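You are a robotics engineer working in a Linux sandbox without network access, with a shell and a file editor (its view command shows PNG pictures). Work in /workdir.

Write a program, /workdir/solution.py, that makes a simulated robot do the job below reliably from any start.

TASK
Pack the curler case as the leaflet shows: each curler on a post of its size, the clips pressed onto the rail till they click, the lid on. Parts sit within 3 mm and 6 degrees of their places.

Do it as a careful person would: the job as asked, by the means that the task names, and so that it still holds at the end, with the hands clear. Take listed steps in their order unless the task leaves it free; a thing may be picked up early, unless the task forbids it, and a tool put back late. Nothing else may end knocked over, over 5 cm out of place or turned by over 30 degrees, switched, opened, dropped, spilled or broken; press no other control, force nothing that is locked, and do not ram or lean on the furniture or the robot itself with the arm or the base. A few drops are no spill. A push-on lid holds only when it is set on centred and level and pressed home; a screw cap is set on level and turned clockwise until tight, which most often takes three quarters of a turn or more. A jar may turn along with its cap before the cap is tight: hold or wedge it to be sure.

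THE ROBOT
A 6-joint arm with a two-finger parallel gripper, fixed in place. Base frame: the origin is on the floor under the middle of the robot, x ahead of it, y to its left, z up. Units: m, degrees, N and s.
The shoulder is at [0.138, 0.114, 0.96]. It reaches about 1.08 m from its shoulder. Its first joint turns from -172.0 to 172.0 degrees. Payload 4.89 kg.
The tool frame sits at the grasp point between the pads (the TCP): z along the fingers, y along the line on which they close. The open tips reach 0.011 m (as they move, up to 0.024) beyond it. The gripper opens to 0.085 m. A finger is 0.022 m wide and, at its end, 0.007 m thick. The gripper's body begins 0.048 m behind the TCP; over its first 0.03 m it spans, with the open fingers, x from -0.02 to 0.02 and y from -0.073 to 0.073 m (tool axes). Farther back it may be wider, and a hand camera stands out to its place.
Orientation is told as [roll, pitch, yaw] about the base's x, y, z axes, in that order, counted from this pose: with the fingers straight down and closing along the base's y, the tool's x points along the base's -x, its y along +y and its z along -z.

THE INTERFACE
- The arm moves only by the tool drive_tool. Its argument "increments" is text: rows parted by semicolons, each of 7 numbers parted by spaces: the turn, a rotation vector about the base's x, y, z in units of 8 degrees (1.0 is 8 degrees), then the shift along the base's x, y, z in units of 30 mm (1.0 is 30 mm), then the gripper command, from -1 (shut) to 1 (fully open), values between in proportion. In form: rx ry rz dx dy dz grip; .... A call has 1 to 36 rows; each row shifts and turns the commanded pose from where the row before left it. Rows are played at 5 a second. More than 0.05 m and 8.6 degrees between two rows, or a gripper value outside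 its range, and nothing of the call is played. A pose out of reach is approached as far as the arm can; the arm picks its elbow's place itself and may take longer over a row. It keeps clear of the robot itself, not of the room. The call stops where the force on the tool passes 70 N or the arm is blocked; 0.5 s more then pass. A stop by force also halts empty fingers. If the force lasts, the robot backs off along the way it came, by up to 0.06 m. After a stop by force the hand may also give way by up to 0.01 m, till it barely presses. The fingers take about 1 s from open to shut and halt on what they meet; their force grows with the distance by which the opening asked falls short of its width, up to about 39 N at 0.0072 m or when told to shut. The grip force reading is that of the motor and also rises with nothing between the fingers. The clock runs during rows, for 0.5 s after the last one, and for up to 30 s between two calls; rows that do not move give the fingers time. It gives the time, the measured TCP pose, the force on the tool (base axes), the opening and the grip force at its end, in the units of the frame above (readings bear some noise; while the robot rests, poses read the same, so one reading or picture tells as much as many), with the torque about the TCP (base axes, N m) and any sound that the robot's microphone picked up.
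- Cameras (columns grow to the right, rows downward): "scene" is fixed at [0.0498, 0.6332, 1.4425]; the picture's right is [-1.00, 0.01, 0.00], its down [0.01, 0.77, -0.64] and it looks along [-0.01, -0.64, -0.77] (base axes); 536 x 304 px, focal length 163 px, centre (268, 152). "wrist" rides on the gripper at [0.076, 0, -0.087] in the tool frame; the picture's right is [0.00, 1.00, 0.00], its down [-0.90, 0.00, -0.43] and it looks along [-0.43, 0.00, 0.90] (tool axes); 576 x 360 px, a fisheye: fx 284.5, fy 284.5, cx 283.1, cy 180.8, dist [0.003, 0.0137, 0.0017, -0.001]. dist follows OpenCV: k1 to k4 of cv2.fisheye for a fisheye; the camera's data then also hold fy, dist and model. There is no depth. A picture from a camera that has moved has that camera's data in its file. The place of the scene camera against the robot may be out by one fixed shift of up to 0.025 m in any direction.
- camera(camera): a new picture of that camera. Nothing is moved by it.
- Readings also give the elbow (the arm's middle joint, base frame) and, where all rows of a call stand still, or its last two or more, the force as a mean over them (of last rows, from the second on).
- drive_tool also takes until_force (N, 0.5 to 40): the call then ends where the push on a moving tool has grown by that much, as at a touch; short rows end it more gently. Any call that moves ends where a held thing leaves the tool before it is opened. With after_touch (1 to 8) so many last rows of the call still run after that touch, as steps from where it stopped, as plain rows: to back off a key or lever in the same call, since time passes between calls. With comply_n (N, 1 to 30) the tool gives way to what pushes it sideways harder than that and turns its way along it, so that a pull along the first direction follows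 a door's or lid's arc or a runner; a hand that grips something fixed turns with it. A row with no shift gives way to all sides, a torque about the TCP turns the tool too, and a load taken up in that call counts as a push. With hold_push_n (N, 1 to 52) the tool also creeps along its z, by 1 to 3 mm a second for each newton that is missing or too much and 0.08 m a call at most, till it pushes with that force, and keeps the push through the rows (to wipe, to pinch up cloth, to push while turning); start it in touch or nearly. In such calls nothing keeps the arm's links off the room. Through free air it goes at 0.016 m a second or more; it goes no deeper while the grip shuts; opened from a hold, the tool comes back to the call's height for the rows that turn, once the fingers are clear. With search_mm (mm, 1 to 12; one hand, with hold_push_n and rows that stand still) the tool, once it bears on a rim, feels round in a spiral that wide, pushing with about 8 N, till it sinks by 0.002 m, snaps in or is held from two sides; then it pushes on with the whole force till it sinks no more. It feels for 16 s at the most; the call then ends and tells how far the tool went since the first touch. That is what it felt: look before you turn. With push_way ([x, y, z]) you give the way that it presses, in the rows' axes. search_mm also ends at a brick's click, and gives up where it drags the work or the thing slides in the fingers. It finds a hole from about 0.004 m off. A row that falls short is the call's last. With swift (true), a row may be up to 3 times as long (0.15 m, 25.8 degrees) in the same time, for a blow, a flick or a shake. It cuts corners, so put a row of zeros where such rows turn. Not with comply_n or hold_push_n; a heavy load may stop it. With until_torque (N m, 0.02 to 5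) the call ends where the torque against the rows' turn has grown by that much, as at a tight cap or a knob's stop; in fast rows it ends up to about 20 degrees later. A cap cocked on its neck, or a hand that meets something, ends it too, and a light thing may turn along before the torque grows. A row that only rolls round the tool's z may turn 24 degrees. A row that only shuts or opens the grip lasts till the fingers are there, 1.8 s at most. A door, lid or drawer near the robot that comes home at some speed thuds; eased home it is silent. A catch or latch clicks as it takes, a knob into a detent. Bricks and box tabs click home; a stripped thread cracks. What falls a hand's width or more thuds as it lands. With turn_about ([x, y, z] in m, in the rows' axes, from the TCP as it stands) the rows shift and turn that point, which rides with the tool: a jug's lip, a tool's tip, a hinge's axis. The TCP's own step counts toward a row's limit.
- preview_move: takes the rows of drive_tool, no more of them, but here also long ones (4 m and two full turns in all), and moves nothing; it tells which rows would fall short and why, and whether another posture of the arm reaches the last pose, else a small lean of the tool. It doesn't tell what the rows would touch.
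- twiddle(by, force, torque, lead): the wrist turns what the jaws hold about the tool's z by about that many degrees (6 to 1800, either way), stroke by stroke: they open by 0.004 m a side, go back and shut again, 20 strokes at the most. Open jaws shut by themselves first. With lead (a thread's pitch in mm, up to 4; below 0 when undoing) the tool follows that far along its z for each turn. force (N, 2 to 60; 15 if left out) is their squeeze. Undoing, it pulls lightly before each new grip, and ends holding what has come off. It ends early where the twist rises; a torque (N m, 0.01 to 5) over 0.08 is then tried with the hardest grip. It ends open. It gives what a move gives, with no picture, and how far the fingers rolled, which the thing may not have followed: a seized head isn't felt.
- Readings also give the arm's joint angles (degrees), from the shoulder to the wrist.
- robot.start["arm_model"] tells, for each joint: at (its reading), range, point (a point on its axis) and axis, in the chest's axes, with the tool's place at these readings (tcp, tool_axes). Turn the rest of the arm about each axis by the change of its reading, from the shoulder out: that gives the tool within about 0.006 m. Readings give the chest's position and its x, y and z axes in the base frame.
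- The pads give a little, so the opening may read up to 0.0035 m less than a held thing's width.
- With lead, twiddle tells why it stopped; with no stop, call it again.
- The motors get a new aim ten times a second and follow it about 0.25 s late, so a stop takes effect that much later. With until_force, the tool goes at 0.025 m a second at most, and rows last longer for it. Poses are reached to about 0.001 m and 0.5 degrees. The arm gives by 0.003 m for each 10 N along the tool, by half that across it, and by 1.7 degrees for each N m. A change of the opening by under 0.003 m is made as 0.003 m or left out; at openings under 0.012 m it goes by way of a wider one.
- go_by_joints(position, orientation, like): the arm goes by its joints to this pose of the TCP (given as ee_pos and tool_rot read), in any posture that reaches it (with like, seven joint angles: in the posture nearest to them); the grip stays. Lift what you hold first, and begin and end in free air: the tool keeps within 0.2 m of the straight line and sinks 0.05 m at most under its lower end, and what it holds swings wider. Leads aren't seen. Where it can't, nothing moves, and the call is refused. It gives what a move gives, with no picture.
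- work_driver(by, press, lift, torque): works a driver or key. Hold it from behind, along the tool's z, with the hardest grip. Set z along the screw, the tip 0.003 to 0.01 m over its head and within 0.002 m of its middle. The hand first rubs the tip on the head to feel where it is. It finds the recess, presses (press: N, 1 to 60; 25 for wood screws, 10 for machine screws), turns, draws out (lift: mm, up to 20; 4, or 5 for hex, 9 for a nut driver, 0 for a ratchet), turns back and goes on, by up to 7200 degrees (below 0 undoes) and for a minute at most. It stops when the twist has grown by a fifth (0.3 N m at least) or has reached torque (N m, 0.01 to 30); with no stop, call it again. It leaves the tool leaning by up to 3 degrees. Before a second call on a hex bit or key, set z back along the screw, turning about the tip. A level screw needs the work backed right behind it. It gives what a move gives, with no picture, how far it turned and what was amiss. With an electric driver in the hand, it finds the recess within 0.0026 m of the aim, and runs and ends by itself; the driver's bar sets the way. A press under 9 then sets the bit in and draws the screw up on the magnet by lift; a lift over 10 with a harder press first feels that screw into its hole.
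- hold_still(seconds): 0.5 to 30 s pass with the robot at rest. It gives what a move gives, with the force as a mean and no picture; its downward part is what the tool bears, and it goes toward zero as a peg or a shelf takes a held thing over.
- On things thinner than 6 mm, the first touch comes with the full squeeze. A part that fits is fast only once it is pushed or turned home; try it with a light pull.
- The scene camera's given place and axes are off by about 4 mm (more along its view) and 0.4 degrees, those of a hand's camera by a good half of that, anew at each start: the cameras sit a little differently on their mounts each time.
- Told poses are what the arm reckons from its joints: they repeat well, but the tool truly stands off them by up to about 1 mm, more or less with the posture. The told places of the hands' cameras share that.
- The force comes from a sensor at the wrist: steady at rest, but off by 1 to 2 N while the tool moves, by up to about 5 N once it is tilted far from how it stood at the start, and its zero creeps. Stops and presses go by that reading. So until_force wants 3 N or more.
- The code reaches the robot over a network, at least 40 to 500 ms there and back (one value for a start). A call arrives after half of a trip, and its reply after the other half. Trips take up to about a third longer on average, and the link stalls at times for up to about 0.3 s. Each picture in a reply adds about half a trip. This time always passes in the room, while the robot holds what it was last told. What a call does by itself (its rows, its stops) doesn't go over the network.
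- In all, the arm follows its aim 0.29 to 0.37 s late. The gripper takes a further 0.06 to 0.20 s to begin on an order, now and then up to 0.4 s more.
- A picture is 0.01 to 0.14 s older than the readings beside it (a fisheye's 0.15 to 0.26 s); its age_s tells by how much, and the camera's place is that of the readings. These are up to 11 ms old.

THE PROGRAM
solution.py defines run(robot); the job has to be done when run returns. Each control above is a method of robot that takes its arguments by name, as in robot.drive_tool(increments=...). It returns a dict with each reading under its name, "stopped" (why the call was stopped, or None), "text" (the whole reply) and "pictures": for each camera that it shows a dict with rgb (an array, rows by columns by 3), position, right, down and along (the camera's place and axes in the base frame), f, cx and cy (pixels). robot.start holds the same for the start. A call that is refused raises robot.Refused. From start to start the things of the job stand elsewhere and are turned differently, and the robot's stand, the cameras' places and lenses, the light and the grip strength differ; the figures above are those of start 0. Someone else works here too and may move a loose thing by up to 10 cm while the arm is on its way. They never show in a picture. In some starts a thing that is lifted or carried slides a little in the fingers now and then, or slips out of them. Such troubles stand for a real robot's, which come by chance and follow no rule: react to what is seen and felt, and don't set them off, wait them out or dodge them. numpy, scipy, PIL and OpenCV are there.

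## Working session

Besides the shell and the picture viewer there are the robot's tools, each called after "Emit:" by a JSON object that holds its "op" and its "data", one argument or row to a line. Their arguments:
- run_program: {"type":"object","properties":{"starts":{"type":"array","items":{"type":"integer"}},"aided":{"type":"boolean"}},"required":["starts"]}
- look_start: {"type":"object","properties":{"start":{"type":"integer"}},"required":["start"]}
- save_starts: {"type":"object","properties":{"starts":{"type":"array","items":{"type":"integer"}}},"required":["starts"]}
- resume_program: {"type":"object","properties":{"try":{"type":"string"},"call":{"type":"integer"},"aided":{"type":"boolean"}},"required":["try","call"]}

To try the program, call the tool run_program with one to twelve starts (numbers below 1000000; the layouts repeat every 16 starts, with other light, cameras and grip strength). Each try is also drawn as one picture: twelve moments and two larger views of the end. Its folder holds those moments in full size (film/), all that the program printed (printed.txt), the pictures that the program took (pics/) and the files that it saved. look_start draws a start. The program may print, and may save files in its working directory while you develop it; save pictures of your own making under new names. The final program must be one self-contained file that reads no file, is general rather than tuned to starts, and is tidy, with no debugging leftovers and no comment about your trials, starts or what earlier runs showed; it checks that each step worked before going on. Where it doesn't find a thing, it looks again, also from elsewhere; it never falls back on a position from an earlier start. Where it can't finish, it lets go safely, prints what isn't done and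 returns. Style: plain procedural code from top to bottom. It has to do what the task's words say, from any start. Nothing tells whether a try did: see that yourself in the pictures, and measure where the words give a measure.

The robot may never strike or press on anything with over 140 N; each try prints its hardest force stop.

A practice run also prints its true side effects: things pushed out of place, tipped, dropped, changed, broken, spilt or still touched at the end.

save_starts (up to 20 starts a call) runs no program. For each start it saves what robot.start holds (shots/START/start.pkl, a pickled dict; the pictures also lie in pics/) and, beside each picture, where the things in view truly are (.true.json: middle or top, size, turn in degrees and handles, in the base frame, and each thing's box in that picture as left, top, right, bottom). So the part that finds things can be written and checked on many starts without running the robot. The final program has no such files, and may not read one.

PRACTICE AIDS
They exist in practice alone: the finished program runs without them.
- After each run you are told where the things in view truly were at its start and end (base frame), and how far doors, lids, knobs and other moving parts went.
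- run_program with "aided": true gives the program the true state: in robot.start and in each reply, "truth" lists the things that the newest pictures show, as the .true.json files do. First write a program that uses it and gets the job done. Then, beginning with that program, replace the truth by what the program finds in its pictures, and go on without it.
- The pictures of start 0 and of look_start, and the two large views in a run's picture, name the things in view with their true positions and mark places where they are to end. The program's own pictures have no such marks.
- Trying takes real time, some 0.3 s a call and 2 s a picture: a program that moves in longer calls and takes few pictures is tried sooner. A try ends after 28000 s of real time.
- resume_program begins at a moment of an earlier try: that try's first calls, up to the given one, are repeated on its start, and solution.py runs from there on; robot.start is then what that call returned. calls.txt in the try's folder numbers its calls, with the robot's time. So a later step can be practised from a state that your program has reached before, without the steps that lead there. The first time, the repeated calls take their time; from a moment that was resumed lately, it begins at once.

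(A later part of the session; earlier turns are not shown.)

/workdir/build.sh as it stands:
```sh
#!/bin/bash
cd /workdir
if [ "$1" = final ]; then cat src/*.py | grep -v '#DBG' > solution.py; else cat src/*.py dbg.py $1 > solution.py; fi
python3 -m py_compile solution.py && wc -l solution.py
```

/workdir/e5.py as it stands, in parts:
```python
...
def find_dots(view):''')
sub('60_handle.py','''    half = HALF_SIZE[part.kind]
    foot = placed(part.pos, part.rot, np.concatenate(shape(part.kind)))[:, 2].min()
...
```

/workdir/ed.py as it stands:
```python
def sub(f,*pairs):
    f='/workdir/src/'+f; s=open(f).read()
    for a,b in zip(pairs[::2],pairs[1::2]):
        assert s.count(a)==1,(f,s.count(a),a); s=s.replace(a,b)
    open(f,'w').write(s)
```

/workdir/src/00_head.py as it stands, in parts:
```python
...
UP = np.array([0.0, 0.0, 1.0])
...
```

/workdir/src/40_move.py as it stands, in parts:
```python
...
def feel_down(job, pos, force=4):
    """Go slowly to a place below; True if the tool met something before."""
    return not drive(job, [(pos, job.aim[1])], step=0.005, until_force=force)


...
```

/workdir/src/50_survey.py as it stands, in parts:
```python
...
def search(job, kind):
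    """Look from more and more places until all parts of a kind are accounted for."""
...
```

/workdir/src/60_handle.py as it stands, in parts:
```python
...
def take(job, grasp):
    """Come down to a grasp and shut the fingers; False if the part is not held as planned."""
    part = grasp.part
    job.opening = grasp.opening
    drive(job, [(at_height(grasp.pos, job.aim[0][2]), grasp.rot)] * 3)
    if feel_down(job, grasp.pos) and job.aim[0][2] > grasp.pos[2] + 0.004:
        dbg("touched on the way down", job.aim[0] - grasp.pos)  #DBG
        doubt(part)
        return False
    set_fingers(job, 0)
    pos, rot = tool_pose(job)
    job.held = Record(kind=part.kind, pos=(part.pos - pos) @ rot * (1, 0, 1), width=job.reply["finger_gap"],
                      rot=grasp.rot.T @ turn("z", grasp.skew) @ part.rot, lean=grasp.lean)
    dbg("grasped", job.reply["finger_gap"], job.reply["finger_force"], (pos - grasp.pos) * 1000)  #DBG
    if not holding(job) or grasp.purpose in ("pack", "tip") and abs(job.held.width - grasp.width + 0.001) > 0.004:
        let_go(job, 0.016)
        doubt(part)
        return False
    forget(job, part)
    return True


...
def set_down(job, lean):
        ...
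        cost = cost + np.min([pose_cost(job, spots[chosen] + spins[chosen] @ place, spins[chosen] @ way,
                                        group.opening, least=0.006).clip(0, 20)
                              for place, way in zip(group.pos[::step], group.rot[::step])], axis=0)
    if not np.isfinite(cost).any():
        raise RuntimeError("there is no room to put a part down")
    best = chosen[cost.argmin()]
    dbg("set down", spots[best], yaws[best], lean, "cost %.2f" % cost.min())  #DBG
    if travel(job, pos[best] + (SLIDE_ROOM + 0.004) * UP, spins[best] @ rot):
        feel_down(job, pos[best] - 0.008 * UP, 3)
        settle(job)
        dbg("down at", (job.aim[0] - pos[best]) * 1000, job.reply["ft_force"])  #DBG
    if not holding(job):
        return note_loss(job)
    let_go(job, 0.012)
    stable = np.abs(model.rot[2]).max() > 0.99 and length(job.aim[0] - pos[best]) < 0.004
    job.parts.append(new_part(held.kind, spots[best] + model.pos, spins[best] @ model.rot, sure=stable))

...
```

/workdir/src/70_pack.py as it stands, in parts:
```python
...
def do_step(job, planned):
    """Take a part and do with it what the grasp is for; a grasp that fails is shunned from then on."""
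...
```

```bash
cd /workdir; cat src/70_pack.py; cat dbg.py; cat x5.py; cat resume.py; cat odd.py
```

```text
# ---------------------------------------------------------------- packing

def places_for(kind):
    """Where the parts of a kind belong, in the case's frame."""
    if kind in SIZES:
        return [(x, POST_Y[kind], DECK_Z + CURLER_HEIGHT / 2) for x in POST_X]
    if kind == "clip":
        return [(x, RAIL_Y, DECK_Z + HALF_SIZE["clip"][2]) for x in SLOT_X]
    return [(0, 0, LEDGE_Z + LID_HEIGHT + HALF_SIZE["lid"][2])]


def free_places(job, kind):
    return [place for place in places_for(kind) if place not in [part.place for part in job.seated]]


def in_place(job, kind, place):
    return new_part(kind, in_case(job.case, *place), job.case.rot, place=place)


def shows_seated(view, part, expected):
    """Whether a picture shows a curler or clip at its place; as expected if the place is hidden."""
    drawn = silhouette(view, part)
    if not drawn.any() or view.blind[drawn].mean() > 0.1:
        return expected
    if part.kind == "clip":
        return view.masks["clip"][drawn].mean() > 0.25
    top = part.pos + UP * CURLER_HEIGHT / 2
    coloured = sample(view, view.masks[part.kind], top + 0.009 * heading(ALL_YAWS)).mean() > 0.7
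    return coloured and (expected or shows_dot(view, top))


def check_case(job):
    """Measure the case anew, see which parts sit in it, and note the loose ones round it."""
    view = locate_case(job, job.case)
    if not view:
        raise RuntimeError("the case is no longer in sight")
    filled_places = [part.place for part in job.seated]
    parts = [in_place(job, size, place) for size in SIZES for place in places_for(size)]
    parts += [part for part in job.seated if part.kind == "clip"]
    job.seated = [part for part in parts if shows_seated(view, part, part.place in filled_places)]
    if set(filled_places) != {part.place for part in job.seated}: dbg("SEATED CHANGED", set(filled_places) - {part.place for part in job.seated}, {part.place for part in job.seated} - set(filled_places))  #DBG
    note_parts(job, view)


def case_unmoved(job, view):
    """Whether a picture shows the deck's edges, or the curlers under the lid, where they last were.

    A doubt that a new measurement of the case has not borne out is not raised twice.
    """
    if job.held.kind == "lid":
        dbg("dots", sum(shows_dot(view, part.pos + UP * CURLER_HEIGHT / 2) for part in job.seated))  #DBG
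        shown = sum(shows_dot(view, part.pos + UP * CURLER_HEIGHT / 2) for part in job.seated) >= 2
    else:
        _, _, offsets = deck_edge_offsets(view, job.case, 0.004)
        dbg("edges", len(offsets), np.sum(np.abs(offsets) < 0.0015), np.median(offsets) * 1000 if len(offsets) else 0)  #DBG
        shown = np.sum(np.abs(offsets) < 0.002) > max(10, 0.6 * len(offsets))
    cleared = job.doubted and apart(job.doubted.pos, job.case.pos) < 0.002
    job.doubted = None if shown or cleared else job.case
    if not shown: dbg("NOTE case doubted", bool(cleared))  #DBG
    return not job.doubted


def packing_pose(job, place):
    """The least awkward tool pose that brings the held part to a place in the case, or None."""
    held = job.held
    yaws = ALL_YAWS if held.kind in SIZES else np.array([0, 180])
    rots = job.case.rot @ turn("z", yaws + bearing(held.rot[1]) - 90) @ held.rot.T
    pos = in_case(job.case, *place) - rots @ held.pos
    cost = pose_cost(job, pos, rots, held.width + 0.005, least=-0.003)
    return (pos[cost.argmin()], rots[cost.argmin()]) if cost.min() < np.inf else None


def bring_over(job, place, height):
    """Carry the held part to this height over its place; gives the tool's pose for the place, or None."""
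    for _ in range(3):
        pose = packing_pose(job, place)
        if not pose or not travel(job, pose[0] + height * UP, pose[1]) or not holding(job):
            return None
        if case_unmoved(job, look(job)):
            drive(job, [(pose[0] + height * UP, pose[1])] * 2)
            return pose
        if job.held.kind == "lid":
            break
        check_case(job)
    return None


def slide_home(job, pose):
    """Lower the held part to its place, a little harder where it catches; gives how high it stopped."""
    if not pose:
        return np.inf
    for force in (5, 8, 12):
        met = feel_down(job, pose[0] - 0.003 * UP, force)
        dbg("down", job.held.kind, met, (job.reply["ee_pos"] - pose[0]) * 1000, job.reply["ft_force"], job.reply["finger_gap"])  #DBG
        if not met or job.clicked or not holding(job) or job.aim[0][2] < pose[0][2] + 0.004:
            break
    settle(job)
    return job.aim[0][2] - pose[0][2] if holding(job) else np.inf


def seat_curler(job, place):
    """Lower the held curler over its post until it stands on the deck."""
    if slide_home(job, bring_over(job, place, SAFE_HEIGHT + SLIDE_ROOM - DECK_Z)) < LONGEST_SLIDE:
        job.seated.append(in_place(job, job.held.kind, place))
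        let_go(job, 0.007)
    else:
        set_down(job, job.held.lean)


def press_home(job, most):
    """Press down in small steps until a click, the given force or a slip, then take the load off."""
    rest, start = job.reply["ft_force"][2], job.reply["ee_pos"][2]
    for _ in range(10):
        if job.clicked or job.reply["ft_force"][2] - rest > most or job.reply["ee_pos"][2] < start - 0.005:
            break
        drive(job, [(job.aim[0] - 0.004 * UP, job.aim[1])] * 2)
        dbg("press", job.reply["ee_pos"], job.reply["ft_force"], job.reply["finger_gap"], job.clicked)  #DBG
    drive(job, [(at_height(job.aim[0], job.reply["ee_pos"][2]), job.aim[1])])


def press_with_tips(job, part, yaws, most):
    """Press on a part at its place with the shut finger tips; gives how much too high it then stands."""
    pos = part.pos + UP * (HALF_SIZE[part.kind][2] + tip_reach(0))
    rots = job.case.rot @ hand(np.array(yaws))
    rot = rots[pose_cost(job, np.tile(pos, (len(rots), 1)), rots, 0, but=part).argmin()]
    if not travel(job, pos + 0.02 * UP, rot, 0) or not feel_down(job, pos - 0.005 * UP):
        return np.inf
    if job.aim[0][2] < pos[2] + 0.006:
        press_home(job, most)
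    dbg("TIPS", part.kind, (job.reply["ee_pos"] - pos) * 1000, job.clicked)  #DBG
    return job.reply["ee_pos"][2] - pos[2]


def seat_clip(job, place):
    """Set the held clip on the rail and press it till it clicks, with the finger tips if the grip is too weak."""
    height = slide_home(job, bring_over(job, place, RAIL_Z - DECK_Z + SLIDE_ROOM + 0.012))
    if holding(job) and (job.clicked or height < 0.007):
        press_home(job, 40)
        let_go(job, 0.007)
    else:
        set_down(job, job.held.lean)
    clip = in_place(job, "clip", place)
    job.seated.append(clip)
    if not job.clicked:
        view = locate_case(job, job.case)
        too_high = press_with_tips(job, clip, (90, 270), 55) if view and shows_seated(view, clip, False) else np.inf
        if not job.clicked and too_high > 0.0005:
            forget(job, clip)


def lid_is_home(job, lid):
    """Whether the lid is seen over the middle of the case and is felt to be right down."""
    views = []
    for _ in range(2):
        view = look_at(job, lid.pos, 0.28, leans=(15, 0), unlike=views)
        for fit in fit_parts(view, "lid", job.table + LEDGE_Z, view.blind) if view else []:
            dbg("lid seen", (fit.pos - lid.pos) * 1000, wrap(bearing(fit.rot[:, 0]) - bearing(lid.rot[:, 0]), 180), fit.match)  #DBG
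            if apart(fit.pos, lid.pos) < 0.006 and abs(fit.rot[:, 0] @ lid.rot[:, 1]) < 0.06:
                return press_with_tips(job, lid, (0, 90, 180, 270), 35) < 0.002
        views += filter(None, [view])
    return False


def seat_lid(job, place):
    """Carry the lid round by the robot's side, lower it over the case and press it home."""
    (pos, rot), front, pose = job.aim, inward(job), packing_pose(job, place)
    way = front + 0.5 * heading(bearing(job.arm.shoulder - pos))
    before = max((job.case.pos - pos) @ front + 0.04, 0.02) / (way @ front)
    height = SAFE_HEIGHT + SLIDE_ROOM + 0.005 - LEDGE_Z
    detour = [(pos + before * way + 0.015 * UP, rot), (pose[0] + 0.05 * front + height * UP, pose[1])] if pose else []
    for waypoint in detour:
        if holding(job):
            travel(job, *waypoint)
    lid = in_place(job, "lid", place)
    if holding(job) and slide_home(job, bring_over(job, place, height)) < LONGEST_SLIDE:
        let_go(job, 0.016)
        job.parts.append(new_part("lid", lid.pos + LONGEST_SLIDE * UP, lid.rot, sure=False))
    else:
        set_down(job, job.held.lean)
    loose = job.parts.pop()
    job.seated.append(lid)
    if not (apart(loose.pos, lid.pos) < 0.03 and lid_is_home(job, lid)):
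        forget(job, lid)
        job.parts.append(loose)


def do_step(job, planned):
    """Take a part and do with it what the grasp is for; a grasp that fails is shunned from then on."""
    part, grasp = planned.part, approach(job, planned)
    if not grasp or not take(job, grasp):
        dbg("NOTE not taken")  #DBG
        job.failed.append(planned)
    elif grasp.purpose == "pack":
        job.clicked = False
        seat = seat_curler if part.kind in SIZES else seat_clip if part.kind == "clip" else seat_lid
        seat(job, max(free_places(job, part.kind), key=lambda place: apart(in_case(job.case, *place), job.aim[0])))
    elif grasp.purpose == "draw":
        draw_nearer(job, part)
    else:
        set_down(job, grasp.lean - 90 * np.sign(grasp.lean) * (grasp.purpose == "tip"))


def lid_covers_case(job):
    return any(part.kind == "lid" and over_case(job, part.pos, 0.09) for part in job.parts + job.seated)


def pack(job):
    """Fill the places in the leaflet's order, step by step, checking the case after each step at it."""
    for _ in range(MOST_STEPS):
        kinds = [kind for kind in NEEDED if free_places(job, kind)]
        if not kinds:
            return
        search(job, kinds[0])
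        grasp = plan_step(job, kinds[0])
        at_case = grasp.purpose == "pack" or grasp.part.stray or grasp.part.place
        do_step(job, grasp)
        if at_case and not lid_covers_case(job):
            check_case(job)
    raise RuntimeError("too many steps failed")


def withdraw(job):
    """Let go of anything still held and lift the hand clear."""
    if job.held:
        feel_down(job, at_height(job.aim[0], job.table), 4)
        let_go(job, 0.012)
    pos, rot = job.aim
    drive(job, [(at_height(pos, max(pos[2], job.table + 0.28)), rot)], step=0.03)


def run(robot):
    job = Record(robot=robot, reply=robot.start, arm=measure_arm(robot.start), opening=FULL_OPENING, held=None,
                 mount=np.zeros(6), table=USUAL_TABLE, case=None, parts=[], seated=[], ground=[], failed=[],
                 votes=0, outline=None, leaflet=None, clicked=False, doubted=None)
    job.aim = tool_pose(job)
    dbg_start(job)  #DBG
    try:
        survey(job)
        pack(job)
        print("The case is packed and its lid is on.")
    except Exception as trouble:
        import traceback; dbg("NOTE", traceback.format_exc())  #DBG
        left = [f"{len(free_places(job, kind))} x {NAMES[kind]}" for kind in NEEDED if free_places(job, kind)]
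        print(f"Not finished: {trouble}. Not in place: {', '.join(left)}.")
    withdraw(job)
    dbg_end(job)  #DBG


import pickle, time
np.set_printoptions(linewidth=200, precision=3, suppress=True)
D = Record(job=None, pics=[], calls=0, t0=time.process_time())
def dbg(*a): print('[%5.1f p%d]' % (D.job.reply['time_s'], len(D.pics)), *a)
def dbg_start(job): D.job = job; D.pics = []
def dbg_call(job, n, limits):
    D.calls += 1
    s = job.reply['stopped']
    if s and 'as much as was asked' not in s: dbg('STOP', s, job.reply['ee_pos'], job.reply['ft_force'])
    h = [l for l in job.reply['text'].splitlines() if l.startswith('heard')]
    if h: dbg('HEARD', h)
def dbg_arrive(job, pos, rot, went):
    e = (job.aim[0] - pos) * 1000; a = angle_between(job.aim[1], rot)
    if not went or length(e) > 1.5 or a > 1: dbg('ARRIVE', went, e, '%.1f' % a, pos, job.reply['joint angles'], job.reply['text'][:150].replace('\n', ' | '))
def dbg_picture(job, p):
    q = {k: v for k, v in p.items() if k != 'rgb'}
    D.pics.append(dict(pic=q, png=cv2.imencode('.png', p['rgb'])[1], reply={k: job.reply[k] for k in ('ee_pos', 'tool_rot', 'finger_gap', 'time_s')},
        arm=dict(vars(job.arm)), mount=job.mount.copy(), table=job.table, case=job.case and dict(vars(job.case)), held=job.held and dict(vars(job.held)),
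        seated=[dict(vars(s)) for s in job.seated], parts=[dict(vars(s)) for s in job.parts], ground=list(job.ground),
        outline=job.outline, leaflet=job.leaflet and dict(vars(job.leaflet))))
def dbg_parts(job):
    dbg('parts', {k: (sum(p.kind == k and p.sure for p in job.parts), sum(p.kind == k for p in job.parts)) for k in NEEDED})
def dbg_end(job):
    look(job)
    pickle.dump(D.pics, open('pics.pkl', 'wb')); dbg('END calls', D.calls, 'cpu %.0f' % (time.process_time() - D.t0))
import builtins
_log = open('log.txt', 'w')
def dbg(*a):
    builtins.print('[%5.1f p%d]' % (D.job.reply['time_s'], len(D.pics)), *a, file=_log, flush=True)

_drive, _travel = drive, travel
X = Record(n=0, armed=None)
def travel(job, pos, rot, opening=None):
    if job.held and job.held.kind == "lid":
        X.n += 1; X.armed = DROP[1] if X.n == DROP[0] else None
    r = _travel(job, pos, rot, opening); X.armed = None
    return r
def drive(job, poses, step=0.045, **limits):
    if X.armed and apart(job.aim[0], poses[-1][0]) > 0.01:
        far = np.array([apart(p[0], poses[-1][0]) for p in poses]) / apart(job.aim[0], poses[-1][0])
        n = int(np.argmin(np.abs(far - (1 - X.armed)))) + 1; X.armed = None
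        _drive(job, poses[:n] + [poses[n - 1]], step)
        dbg("NOTE DROP ON PURPOSE", job.held.kind, (job.aim[0] - job.case.pos) @ job.case.rot * 1000)
        set_fingers(job, job.reply["finger_gap"] + 0.015); set_fingers(job, 0)
        job.aim = tool_pose(job)
        return False
    return _drive(job, poses, step, **limits)
"""resume.py RUN N [extra.py]: build solution.py so that it goes on from picture N of that run"""
import sys,pickle,glob,base64,os,zlib,re
run,n=sys.argv[1],int(sys.argv[2])
d=glob.glob(f'/workdir/runs/{run}')[0]; P=pickle.load(open(d+'/pics.pkl','rb'))
e={k:v for k,v in P[n-1].items() if k not in('png','pic')}
import numpy as np
def plain(x):
    if isinstance(x,np.ndarray): return ('__a',x.tolist())
    if isinstance(x,np.generic): return x.item()
    if isinstance(x,dict): return {k:plain(v) for k,v in x.items()}
    if isinstance(x,list): return [plain(v) for v in x]
    if isinstance(x,tuple): return tuple(plain(v) for v in x)
    return x
s=int(re.search(r'start(\d+)',run).group(1))
exec(open('/workdir/solution.py').read().split('import pickle, time')[0])
e['arm']=e.get('arm') or vars(measure_arm(pickle.load(open(f'/workdir/shots/{s}/start.pkl','rb'))))
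exec(open('/workdir/rp.py').read().split("if __name__")[0])
job,_=state(P,n)
for k in list(range(1,12)): note_table(job,state(P,k)[1])
e.update(votes=np.sign(job.votes).astype(int)*2,outline=job.outline,leaflet=job.leaflet and vars(job.leaflet))
open('/workdir/x2.py','w').write(f'''
inf=np.inf
def _un(x):
    if isinstance(x,tuple) and x and x[0]=='__a': return np.array(x[1])
    if isinstance(x,dict): return {{k:_un(v) for k,v in x.items()}}
    if isinstance(x,list): return [_un(v) for v in x]
    return x
_E=_un({plain(e)!r})
measure_arm=lambda start: Record(**_E['arm'])
def dbg_start(job):
    D.job=job; D.pics=[]
_start=dbg_start
def survey(job):
    job.mount,job.table,job.case,job.ground=_E['mount'],_E['table'],Record(**_E['case']),_E['ground']
    rec=lambda s: Record(**{{**vars(new_part(s['kind'],s['pos'],s['rot'])),**s}})
    job.seated=[rec(s) for s in _E['seated']]; job.parts=[rec(s) for s in _E['parts']]
    job.held=_E['held'] and Record(**_E['held']); job.opening=0 if job.held else _E['reply']['finger_gap']
    job.outline=_E.get('outline'); job.leaflet=_E.get('leaflet') and Record(**_E['leaflet']); job.votes=np.array(_E['votes'],float)
    settle(job)
    if not job.held: check_case(job)
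'''+(open(sys.argv[3]).read() if len(sys.argv)>3 else ''))
os.system('/workdir/build.sh /workdir/x2.py')
cams=[l.split() for l in open(d+'/calls.txt') if 'camera' in l]
print('picture',n,'is call',cams[n-1],'-> resume at call',int(cams[n-1][0])-1)
"""odd.py PREFIX [max]: the unusual lines of each log"""
import sys,re,glob
mx=int(sys.argv[2]) if len(sys.argv)>2 else 14
def nums(s): return [float(x) for x in re.findall(r'-?\d+\.?\d*(?:e-?\d+)?',s)]
for d in sorted(glob.glob(f'/workdir/runs/{sys.argv[1]}*'),key=lambda d:int(d.split('start')[1])):
    out=[]; prev=None
    for l in open(d+'/log.txt'):
        l=l.rstrip(); b=l.split('] ',1)[1] if '] ' in l else l; odd=False
        if b.startswith(('LOST','STOP','touched','SEATED','STRAY','case None','NOTE')): odd=True
        if b.startswith('HEARD') and b!="HEARD ['heard: snap']": odd=True
        if b.startswith('ARRIVE'):
            e=nums(re.search(r'\[(.*?)\]',b).group(1)); odd='False' in b[:14] or max(map(abs,e))>4; l=l.split(' time_s')[0][:150]
        if b.startswith('take') and ' False ' in b: odd=True
        if b.startswith('grasped') and nums(b)[0]<0.01: odd=True
        if b.startswith('down at'): odd=abs(nums(b)[2])>4
        elif b.startswith('down'):
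            e=nums(re.search(r'\[(.*?)\]',b).group(1)); odd=abs(e[2])>4 and (prev is None or prev[:12]!=b[:12] or abs(nums(re.search(r'\[(.*?)\]',prev).group(1))[2]-e[2])>1)
        if b.startswith('TIPS') and ('clip' in b or abs(nums(b)[2])>1.5): odd=True
        if b.startswith('case (array'):
            c=nums(b.replace('float64',''))
            if 'last' in dir() and last and ((c[0]-last[0])**2+(c[1]-last[1])**2)**.5>2.5: odd=True; l=l[:14]+' case moved %.1f %.1f %.1f'%(c[0]-last[0],c[1]-last[1],c[3]-last[3])
            last=c
        if b.startswith('calibrated'): last=None
        if odd: out.append(re.sub(r'\s+',' ',l)[:170])
        prev=b if b.startswith('down ') and not b.startswith('down at') else None
    print('==',d.split('/')[-1],open(d+'/printed.txt').read().strip()[:60],l[:40])
    for o in out[:mx]: print('  ',o)
    if len(out)>mx: print('   ...',len(out))
```

```bash
cd /workdir; cut -c1-190 runs/018_start25/log.txt | head -70
```

```text
[1126.0 p1] case (array([730.08 ,  49.575, 740.063]), np.float64(-89.78736989077207))
[1131.2 p2] take lid pack lean 0 skew 0 w 0.018 cost 1.09 True [808.35  386.989 829.063] [0. 0. 1.] 
[1137.5 p2] grasped 0.018 35.0 [ 0.35   0.011 -0.324]
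[1146.5 p2] NOTE DROP ON PURPOSE lid [-119.211  -46.175  228.636]
[1150.9 p2] ARRIVE False [  3.619 119.219  -2.398] 1.4 [0.68  0.049 0.97 ] [3.1, 23.1, 0.0, 88.0, 110.9, 89.9, -88.5] time_s: 1150.9 | ee_pos: [0.6837, 0.1685, 0.9681] | tool_rot: [0.1, -0.1
[1150.9 p2] LOST lid 0.0 [0.684 0.169 0.968] True
[1150.9 p3] search lid [array([0.684, 0.169, 0.931])] None 11
[1154.1 p4] search lid [] [0.632 0.204 0.824] 11
[1165.3 p7] STRAY fit lid [641.131 196.187 866.319] [-0.269  0.15   0.951] [(2188, 87, 2275), (1493, 88, 1581), (1882, 138, 2020)]
[1170.8 p8] take lid move lean 0 skew 0 w 0.018 cost 1.04 True [641.131 196.187 866.319] [-0.269  0.15   0.951] STRAY
[1175.6 p8] touched on the way down [-0.     0.     0.006]
[1175.6 p8] NOTE not taken
[1175.6 p8] search lid [array([0.641, 0.196, 0.866])] None 11
[1179.7 p9] search lid [array([0.641, 0.196, 0.866])] None 11
[1184.0 p10] search lid [] [0.639 0.19  0.866] 11
[1195.3 p13] STRAY fit lid [641.037 194.889 866.353] [-0.308  0.165  0.937] [(1670, 87, 1757), (1506, 126, 1632), (1117, 58, 1175)]
[1200.7 p14] take lid move lean -30 skew 0 w 0.018 cost 1.40 True [641.037 194.889 866.353] [-0.308  0.165  0.937] STRAY
[1205.1 p14] touched on the way down [0.    0.    0.012]
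[1205.1 p14] NOTE not taken
[1205.1 p14] search lid [array([0.641, 0.195, 0.866])] None 11
[1209.1 p15] search lid [array([0.641, 0.195, 0.866])] None 11
[1213.5 p16] search lid [] [0.639 0.19  0.866] 11
[1224.4 p19] STRAY fit lid [641.235 195.826 866.125] [-0.234  0.168  0.958] [(1669, 55, 1724), (1560, 177, 1737), (1242, 38, 1280)]
[1230.6 p20] take lid move lean 30 skew 0 w 0.018 cost 1.50 True [641.235 195.826 866.125] [-0.234  0.168  0.958] STRAY
[1235.0 p20] touched on the way down [0.    0.    0.012]
[1235.0 p20] NOTE not taken
[1235.0 p20] search lid [array([0.641, 0.196, 0.866])] None 11
[1239.3 p21] search lid [array([0.641, 0.196, 0.866])] None 11
[1243.6 p22] search lid [] [0.639 0.19  0.866] 11
[1254.6 p25] STRAY fit lid [641.152 195.449 866.083] [-0.252  0.187  0.949] [(1639, 49, 1688), (1382, 57, 1439), (1557, 172, 1729)]
[1265.5 p25] ARRIVE True [ 0.448 -1.449 -1.744] 0.2 [0.641 0.195 0.929] [5.8, 21.2, 0.0, 97.3, 118.5, 89.9, 113.1] time_s: 1265.5 | ee_pos: [0.6416, 0.194, 0.9276] | tool_rot: [0.0, 0.1, -10
[1265.5 p26] take lid move lean 0 skew 0 w 0.018 cost 1.69 True [641.152 195.449 866.083] [-0.252  0.187  0.949] STRAY
[1270.1 p26] touched on the way down [-0.     0.001  0.007]
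[1270.1 p26] NOTE not taken
[1270.1 p26] search lid [array([0.641, 0.195, 0.866])] None 11
[1274.1 p27] search lid [array([0.641, 0.195, 0.866])] None 11
[1278.5 p28] search lid [] [0.639 0.19  0.866] 11
[1288.8 p31] STRAY fit lid [642.913 193.896 866.233] [-0.566  0.197  0.801] [(1380, 233, 1613), (561, 827, 1388), (1284, 61, 1345)]
[1288.8 p31] search lid [] [0.779 0.225 0.887] 11
[1302.2 p34] STRAY fit lid [641.778 195.118 866.683] [-0.406  0.166  0.899] [(1528, 125, 1653), (2010, 93, 2103), (2303, 86, 2389)]
[1310.3 p35] take lid move lean 30 skew 0 w 0.018 cost 1.84 True [641.778 195.118 866.683] [-0.406  0.166  0.899] STRAY
[1314.8 p35] touched on the way down [-0.    -0.     0.012]
[1314.8 p35] NOTE not taken
[1314.8 p35] search lid [array([0.642, 0.195, 0.867])] None 11
[1319.2 p36] search lid [array([0.642, 0.195, 0.867])] None 11
[1323.6 p37] search lid [] [0.646 0.204 0.866] 11
[1335.0 p40] STRAY fit lid [642.022 194.295 865.591] [-0.405  0.161  0.9  ] [(1375, 69, 1444), (952, 647, 1599), (1572, 104, 1676)]
[1344.0 p41] take lid move lean -30 skew 0 w 0.018 cost 2.00 True [642.022 194.295 865.591] [-0.405  0.161  0.9  ] STRAY
[1348.4 p41] touched on the way down [-0.     0.001  0.013]
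[1348.4 p41] NOTE not taken
[1348.4 p41] search lid [array([0.642, 0.194, 0.866])] None 11
[1352.7 p42] search lid [array([0.642, 0.194, 0.866])] None 11
[1357.2 p43] search lid [] [0.646 0.204 0.866] 11
[1367.8 p46] STRAY fit lid [643.557 193.454 865.251] [-0.553  0.202  0.808] [(1379, 236, 1615), (485, 831, 1316), (901, 496, 1397)]
[1367.8 p46] search lid [] [0.632 0.162 0.852] 11
[1381.8 p49] STRAY fit lid [641.67  194.326 865.455] [-0.393  0.145  0.908] [(1506, 57, 1563), (1447, 271, 1718), (1555, 92, 1647)]
[1387.5 p50] take lid move lean 60 skew 0 w 0.018 cost 2.04 True [641.67  194.326 865.455] [-0.393  0.145  0.908] STRAY
[1391.8 p50] touched on the way down [-0.     0.001  0.015]
[1391.8 p50] NOTE not taken
[1391.8 p50] search lid [array([0.642, 0.194, 0.865])] None 11
[1397.1 p51] search lid [array([0.642, 0.194, 0.865])] None 11
[1401.5 p52] search lid [] [0.639 0.19  0.866] 11
[1412.2 p55] STRAY fit lid [641.57  195.173 866.297] [-0.27   0.174  0.947] [(1583, 51, 1634), (1271, 55, 1326), (1496, 122, 1618)]
[1422.4 p56] take lid move lean 60 skew 0 w 0.018 cost 2.64 True [641.57  195.173 866.297] [-0.27   0.174  0.947] STRAY
[1426.8 p56] touched on the way down [0.001 0.001 0.016]
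[1426.8 p56] NOTE not taken
[1426.8 p56] search lid [array([0.642, 0.195, 0.866])] None 11
[1431.8 p57] search lid [array([0.642, 0.195, 0.866])] None 11
[1436.1 p58] search lid [] [0.646 0.204 0.866] 11
[1447.7 p61] STRAY fit lid [642.13  194.118 864.772] [-0.387  0.153  0.909] [(1355, 59, 1414), (922, 698, 1620), (1577, 81, 1658)]
```

```bash
cd /workdir; cat ed.py; python3 - <<'E'
from ed import sub
sub('60_handle.py','job.aim[0][2] > grasp.pos[2] + 0.004:','job.aim[0][2] > grasp.pos[2] + (0.013 if part.stray else 0.004):',
 'feel_down(job, pos[best] - 0.008 * UP, 3)','feel_down(job, pos[best] - (0.035 if held.kind == "lid" else 0.008) * UP, 3)')
sub('70_pack.py','''        do_step(job, grasp)
        if at_case''','''        do_step(job, grasp)
        if grasp.part.kind == "lid":
            search(job, "lid")
        if at_case''')
E
(cat x5.py; echo "DROP=(2,0.6)") > x6.py; ./build.sh; python3 resume.py 016_start25 100 x6.py
```

```text
def sub(f,*pairs):
    f='/workdir/src/'+f; s=open(f).read()
    for a,b in zip(pairs[::2],pairs[1::2]):
        assert s.count(a)==1,(f,s.count(a),a); s=s.replace(a,b)
    open(f,'w').write(s)
1600 solution.py
1639 solution.py
picture 100 is call ['659', '1122.8', 's', 'camera'] -> resume at call 658
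```

Emit:
{"op": "resume_program", "data": {
  "try": "016_start25",
  "call": 658
}}

```text
start 25: the program ran to its end; ended at 1258 s after 86 calls; force stops 0; side effects: none; picture: runs/019_start25/film.png
truly, at the start (base frame, m): curler case middle [0.73, 0.05, 0.781], turned -90.0 degrees; large curler middle [0.7, -0.154, 0.77], turned 65.0 degrees; large curler middle [0.905, 0.06, 0.77], turned 86.0 degrees; large curler middle [0.965, -0.359, 0.77], turned -49.0 degrees; large curler middle [0.56, -0.258, 0.77], turned -136.0 degrees; medium curler middle [0.568, -0.062, 0.77], turned 131.0 degrees; medium curler middle [0.649, -0.367, 0.77], turned 171.0 degrees; medium curler middle [0.544, -0.126, 0.77], turned 125.0 degrees; medium curler middle [0.633, -0.151, 0.77], turned -30.0 degrees; small curler middle [0.791, -0.327, 0.77], turned 122.0 degrees; small curler middle [0.555, -0.002, 0.77], turned 54.0 degrees; small curler middle [0.676, -0.232, 0.77], turned -18.0 degrees; small curler middle [0.861, -0.265, 0.77], turned -126.0 degrees; curler case lid middle [0.809, 0.387, 0.791], turned -86.0 degrees; curler clip middle [0.661, 0.354, 0.748], turned 18.0 degrees; curler clip middle [0.655, 0.417, 0.748], turned -151.0 degrees
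truly, at the end (base frame, m): curler case middle [0.73, 0.05, 0.781], turned -90.0 degrees; large curler middle [0.796, 0.082, 0.812], turned 95.0 degrees; large curler middle [0.797, -0.046, 0.812], turned 71.0 degrees; large curler middle [0.797, 0.018, 0.812], turned 40.0 degrees; large curler middle [0.797, 0.145, 0.812], turned -109.0 degrees; medium curler middle [0.742, 0.017, 0.812], turned 155.0 degrees; medium curler middle [0.743, -0.046, 0.812], turned -159.0 degrees; medium curler middle [0.741, 0.082, 0.812], turned -177.0 degrees; medium curler middle [0.742, 0.145, 0.812], turned 0.0 degrees; small curler middle [0.697, -0.046, 0.812], turned 50.0 degrees; small curler middle [0.697, 0.081, 0.812], turned 70.0 degrees; small curler middle [0.696, 0.145, 0.812], turned 12.0 degrees; small curler middle [0.696, 0.018, 0.812], turned -113.0 degrees; curler case lid middle [0.73, 0.049, 0.825], turned -90.0 degrees; curler clip middle [0.652, 0.11, 0.801], turned 90.0 degrees; curler clip middle [0.652, 0.03, 0.801], turned 90.0 degrees
The case is packed and its lid is on.
```

```bash
cd /workdir; cut -c1-170 runs/019_start25/log.txt | head -50; (cat x5.py; echo "DROP=(3,0.5)") > x6.py; ./build.sh; python3 resume.py 016_start25 100 x6.py
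```

```text
[1126.0 p1] case (array([730.063,  49.569, 740.063]), np.float64(-89.78296909951955))
[1131.0 p2] take lid pack lean 0 skew 0 w 0.018 cost 1.09 True [808.286 386.954 829.063] [0. 0. 1.] 
[1137.3 p2] grasped 0.018 34.9 [ 0.614 -0.054 -0.024]
[1142.4 p2] ARRIVE False [ 0.642 -0.247  3.476] 0.3 [0.689 0.368 0.858] [19.6, 39.6, 0.0, 78.4, 117.8, 89.8, -74.2] time_s: 1142.4 | ee_pos: [0.6895, 0.3674, 0.8613] | to
[1146.4 p2] NOTE DROP ON PURPOSE lid [-119.228  -46.009  230.174]
[1151.1 p2] ARRIVE False [  3.337 119.244  -0.899] 1.6 [0.68  0.049 0.971] [3.2, 22.8, 0.0, 88.1, 111.0, 90.1, -88.7] time_s: 1151.1 | ee_pos: [0.6834, 0.1686, 0.9699] | 
[1151.1 p2] LOST lid 0.0 [0.683 0.169 0.97 ] True
[1151.1 p3] search lid [array([0.683, 0.169, 0.931])] None 11
[1154.3 p4] search lid [] [0.765 0.036 0.831] 11
[1165.2 p7] STRAY fit lid [664.067 205.54  852.83 ] [-0.041  0.28   0.959] [(841, 51, 892), (0, 31, 447), (434, 92, 526)]
[1171.5 p8] take lid move lean 0 skew 0 w 0.018 cost 1.04 True [664.067 205.54  852.83 ] [-0.041  0.28   0.959] STRAY
[1178.2 p8] grasped 0.0188 35.1 [0.333 0.86  2.909]
[1178.2 p8] set down [0.73  0.365 0.   ] 90 0 cost 1.53
[1192.0 p8] down at [  0.537   0.23  -22.114] [0.6, 0.4, -2.4]
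[1193.4 p8] search lid [array([0.73 , 0.365, 0.867])] None 11
[1203.0 p10] case (array([730.037,  49.569, 740.063]), np.float64(-89.76901223148606))
[1207.9 p11] take lid pack lean 0 skew 0 w 0.018 cost 1.01 True [725.841 331.672 829.063] [0. 0. 1.] 
[1214.4 p11] grasped 0.018 34.6 [0.859 0.128 0.676]
[1230.3 p12] dots 9
[1237.5 p12] down lid True [ 0.063 -0.109  0.303] [0.4, 1.2, -2.3] 0.018
[1243.2 p13] lid seen [ 0.037 -0.238  0.   ] 0.2841237291684138 0.9557705597788528
[1250.2 p13] press [0.7302, 0.0502, 0.8997] [-1.3, 1.1, 8.8] 0.0 False
[1251.5 p13] press [0.7302, 0.0502, 0.8997] [-3.2, 1.6, 17.1] 0.0 False
[1252.7 p13] press [0.7301, 0.0502, 0.8997] [-5.2, 1.8, 25.4] 0.0 False
[1253.9 p13] press [0.7301, 0.0502, 0.8997] [-6.9, 1.7, 33.8] 0.0 False
[1255.1 p13] press [0.7301, 0.0502, 0.8996] [-8.7, 1.9, 41.9] 0.0 False
[1256.1 p13] TIPS lid [-0.737  0.331 -0.063] False
[1257.9 p14] END calls 72 cpu 6
1600 solution.py
1639 solution.py
picture 100 is call ['659', '1122.8', 's', 'camera'] -> resume at call 658
```

Emit:
{"op": "resume_program", "data": {
  "try": "016_start25",
  "call": 658
}}

```text
start 25: the program ran to its end; ended at 1273 s after 97 calls; force stops 0; side effects: none; picture: runs/020_start25/film.png
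truly, at the start (base frame, m): curler case middle [0.73, 0.05, 0.781], turned -90.0 degrees; large curler middle [0.7, -0.154, 0.77], turned 65.0 degrees; large curler middle [0.905, 0.06, 0.77], turned 86.0 degrees; large curler middle [0.965, -0.359, 0.77], turned -49.0 degrees; large curler middle [0.56, -0.258, 0.77], turned -136.0 degrees; medium curler middle [0.568, -0.062, 0.77], turned 131.0 degrees; medium curler middle [0.649, -0.367, 0.77], turned 171.0 degrees; medium curler middle [0.544, -0.126, 0.77], turned 125.0 degrees; medium curler middle [0.633, -0.151, 0.77], turned -30.0 degrees; small curler middle [0.791, -0.327, 0.77], turned 122.0 degrees; small curler middle [0.555, -0.002, 0.77], turned 54.0 degrees; small curler middle [0.676, -0.232, 0.77], turned -18.0 degrees; small curler middle [0.861, -0.265, 0.77], turned -126.0 degrees; curler case lid middle [0.809, 0.387, 0.791], turned -86.0 degrees; curler clip middle [0.661, 0.354, 0.748], turned 18.0 degrees; curler clip middle [0.655, 0.417, 0.748], turned -151.0 degrees
truly, at the end (base frame, m): curler case middle [0.73, 0.05, 0.781], turned -90.0 degrees; large curler middle [0.796, 0.082, 0.812], turned 95.0 degrees; large curler middle [0.797, -0.046, 0.812], turned 72.0 degrees; large curler middle [0.797, 0.019, 0.812], turned 40.0 degrees; large curler middle [0.796, 0.147, 0.812], turned -106.0 degrees; medium curler middle [0.743, 0.018, 0.812], turned 151.0 degrees; medium curler middle [0.741, -0.046, 0.812], turned -162.0 degrees; medium curler middle [0.742, 0.082, 0.812], turned -175.0 degrees; medium curler middle [0.741, 0.146, 0.812], turned 1.0 degrees; small curler middle [0.697, -0.046, 0.812], turned 50.0 degrees; small curler middle [0.697, 0.082, 0.812],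 turned 70.0 degrees; small curler middle [0.696, 0.146, 0.812], turned 11.0 degrees; small curler middle [0.696, 0.018, 0.812], turned -113.0 degrees; curler case lid middle [0.73, 0.05, 0.825], turned -90.0 degrees; curler clip middle [0.652, 0.11, 0.801], turned 90.0 degrees; curler clip middle [0.652, 0.03, 0.801], turned 90.0 degrees
The case is packed and its lid is on.
```

```bash
cd /workdir; cut -c1-150 runs/020_start25/log.txt | grep -v press | head -50; ./build.sh
```

```text
[1126.0 p1] case (array([730.078,  49.578, 740.063]), np.float64(-89.76807990305579))
[1131.0 p2] take lid pack lean 0 skew 0 w 0.018 cost 1.09 True [808.328 387.028 829.063] [0. 0. 1.] 
[1137.5 p2] grasped 0.018 34.9 [ 0.572 -0.328  0.176]
[1149.9 p2] NOTE DROP ON PURPOSE lid [  0.436 -24.591 230.788]
[1154.6 p2] ARRIVE False [-25.38   -0.084  -0.202] 0.2 [0.73  0.049 0.971] [-7.6, 23.0, 0.0, 87.7, 110.8, 90.1, -97.7] time_s: 1154.6 | ee_pos: [0.704
[1154.6 p2] LOST lid 0.0 [0.705 0.049 0.971] True
[1157.3 p4] lid seen [-96.113 -13.51    0.   ] 7.217412702892204 0.8291708291708292
[1161.4 p5] search lid [array([0.705, 0.049, 0.931])] None 11
[1164.5 p6] search lid [] [0.646 0.022 0.824] 11
[1176.0 p9] STRAY fit lid [637.501  32.037 873.726] [-0.325 -0.104  0.94 ] [(1771, 84, 1855), (2011, 238, 2249), (2010, 145, 2155)]
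[1181.0 p10] take lid move lean 0 skew 0 w 0.018 cost 1.00 True [637.501  32.037 873.726] [-0.325 -0.104  0.94 ] STRAY
[1187.8 p10] grasped 0.024 35.2 [0.699 0.063 3.912]
[1187.8 p10] set down [0.73  0.365 0.   ] 300 0 cost 2.15
[1203.9 p10] down at [  0.609  -0.156 -28.604] [0.4, 0.9, -2.5]
[1205.5 p10] search lid [array([0.73 , 0.365, 0.868])] None 11
[1209.9 p11] search lid [array([0.732, 0.363, 0.829])] None 11
[1218.4 p13] case (array([729.879,  49.809, 740.063]), np.float64(-89.77052987130848))
[1224.2 p14] take lid pack lean 0 skew 0 w 0.018 cost 1.08 True [732.23  362.433 829.063] [0. 0. 1.] 
[1230.3 p14] grasped 0.018 34.6 [-0.03  -0.033  0.176]
[1245.0 p15] dots 9
[1252.2 p15] down lid True [0.321 0.131 0.1  ] [0.6, 0.7, -2.1] 0.018
[1257.9 p16] lid seen [0.27  0.884 0.   ] 0.03378850564217828 0.942240779401531
[1270.8 p16] TIPS lid [ 0.221 -0.009 -0.063] False
[1272.7 p17] END calls 80 cpu 6
1600 solution.py
```

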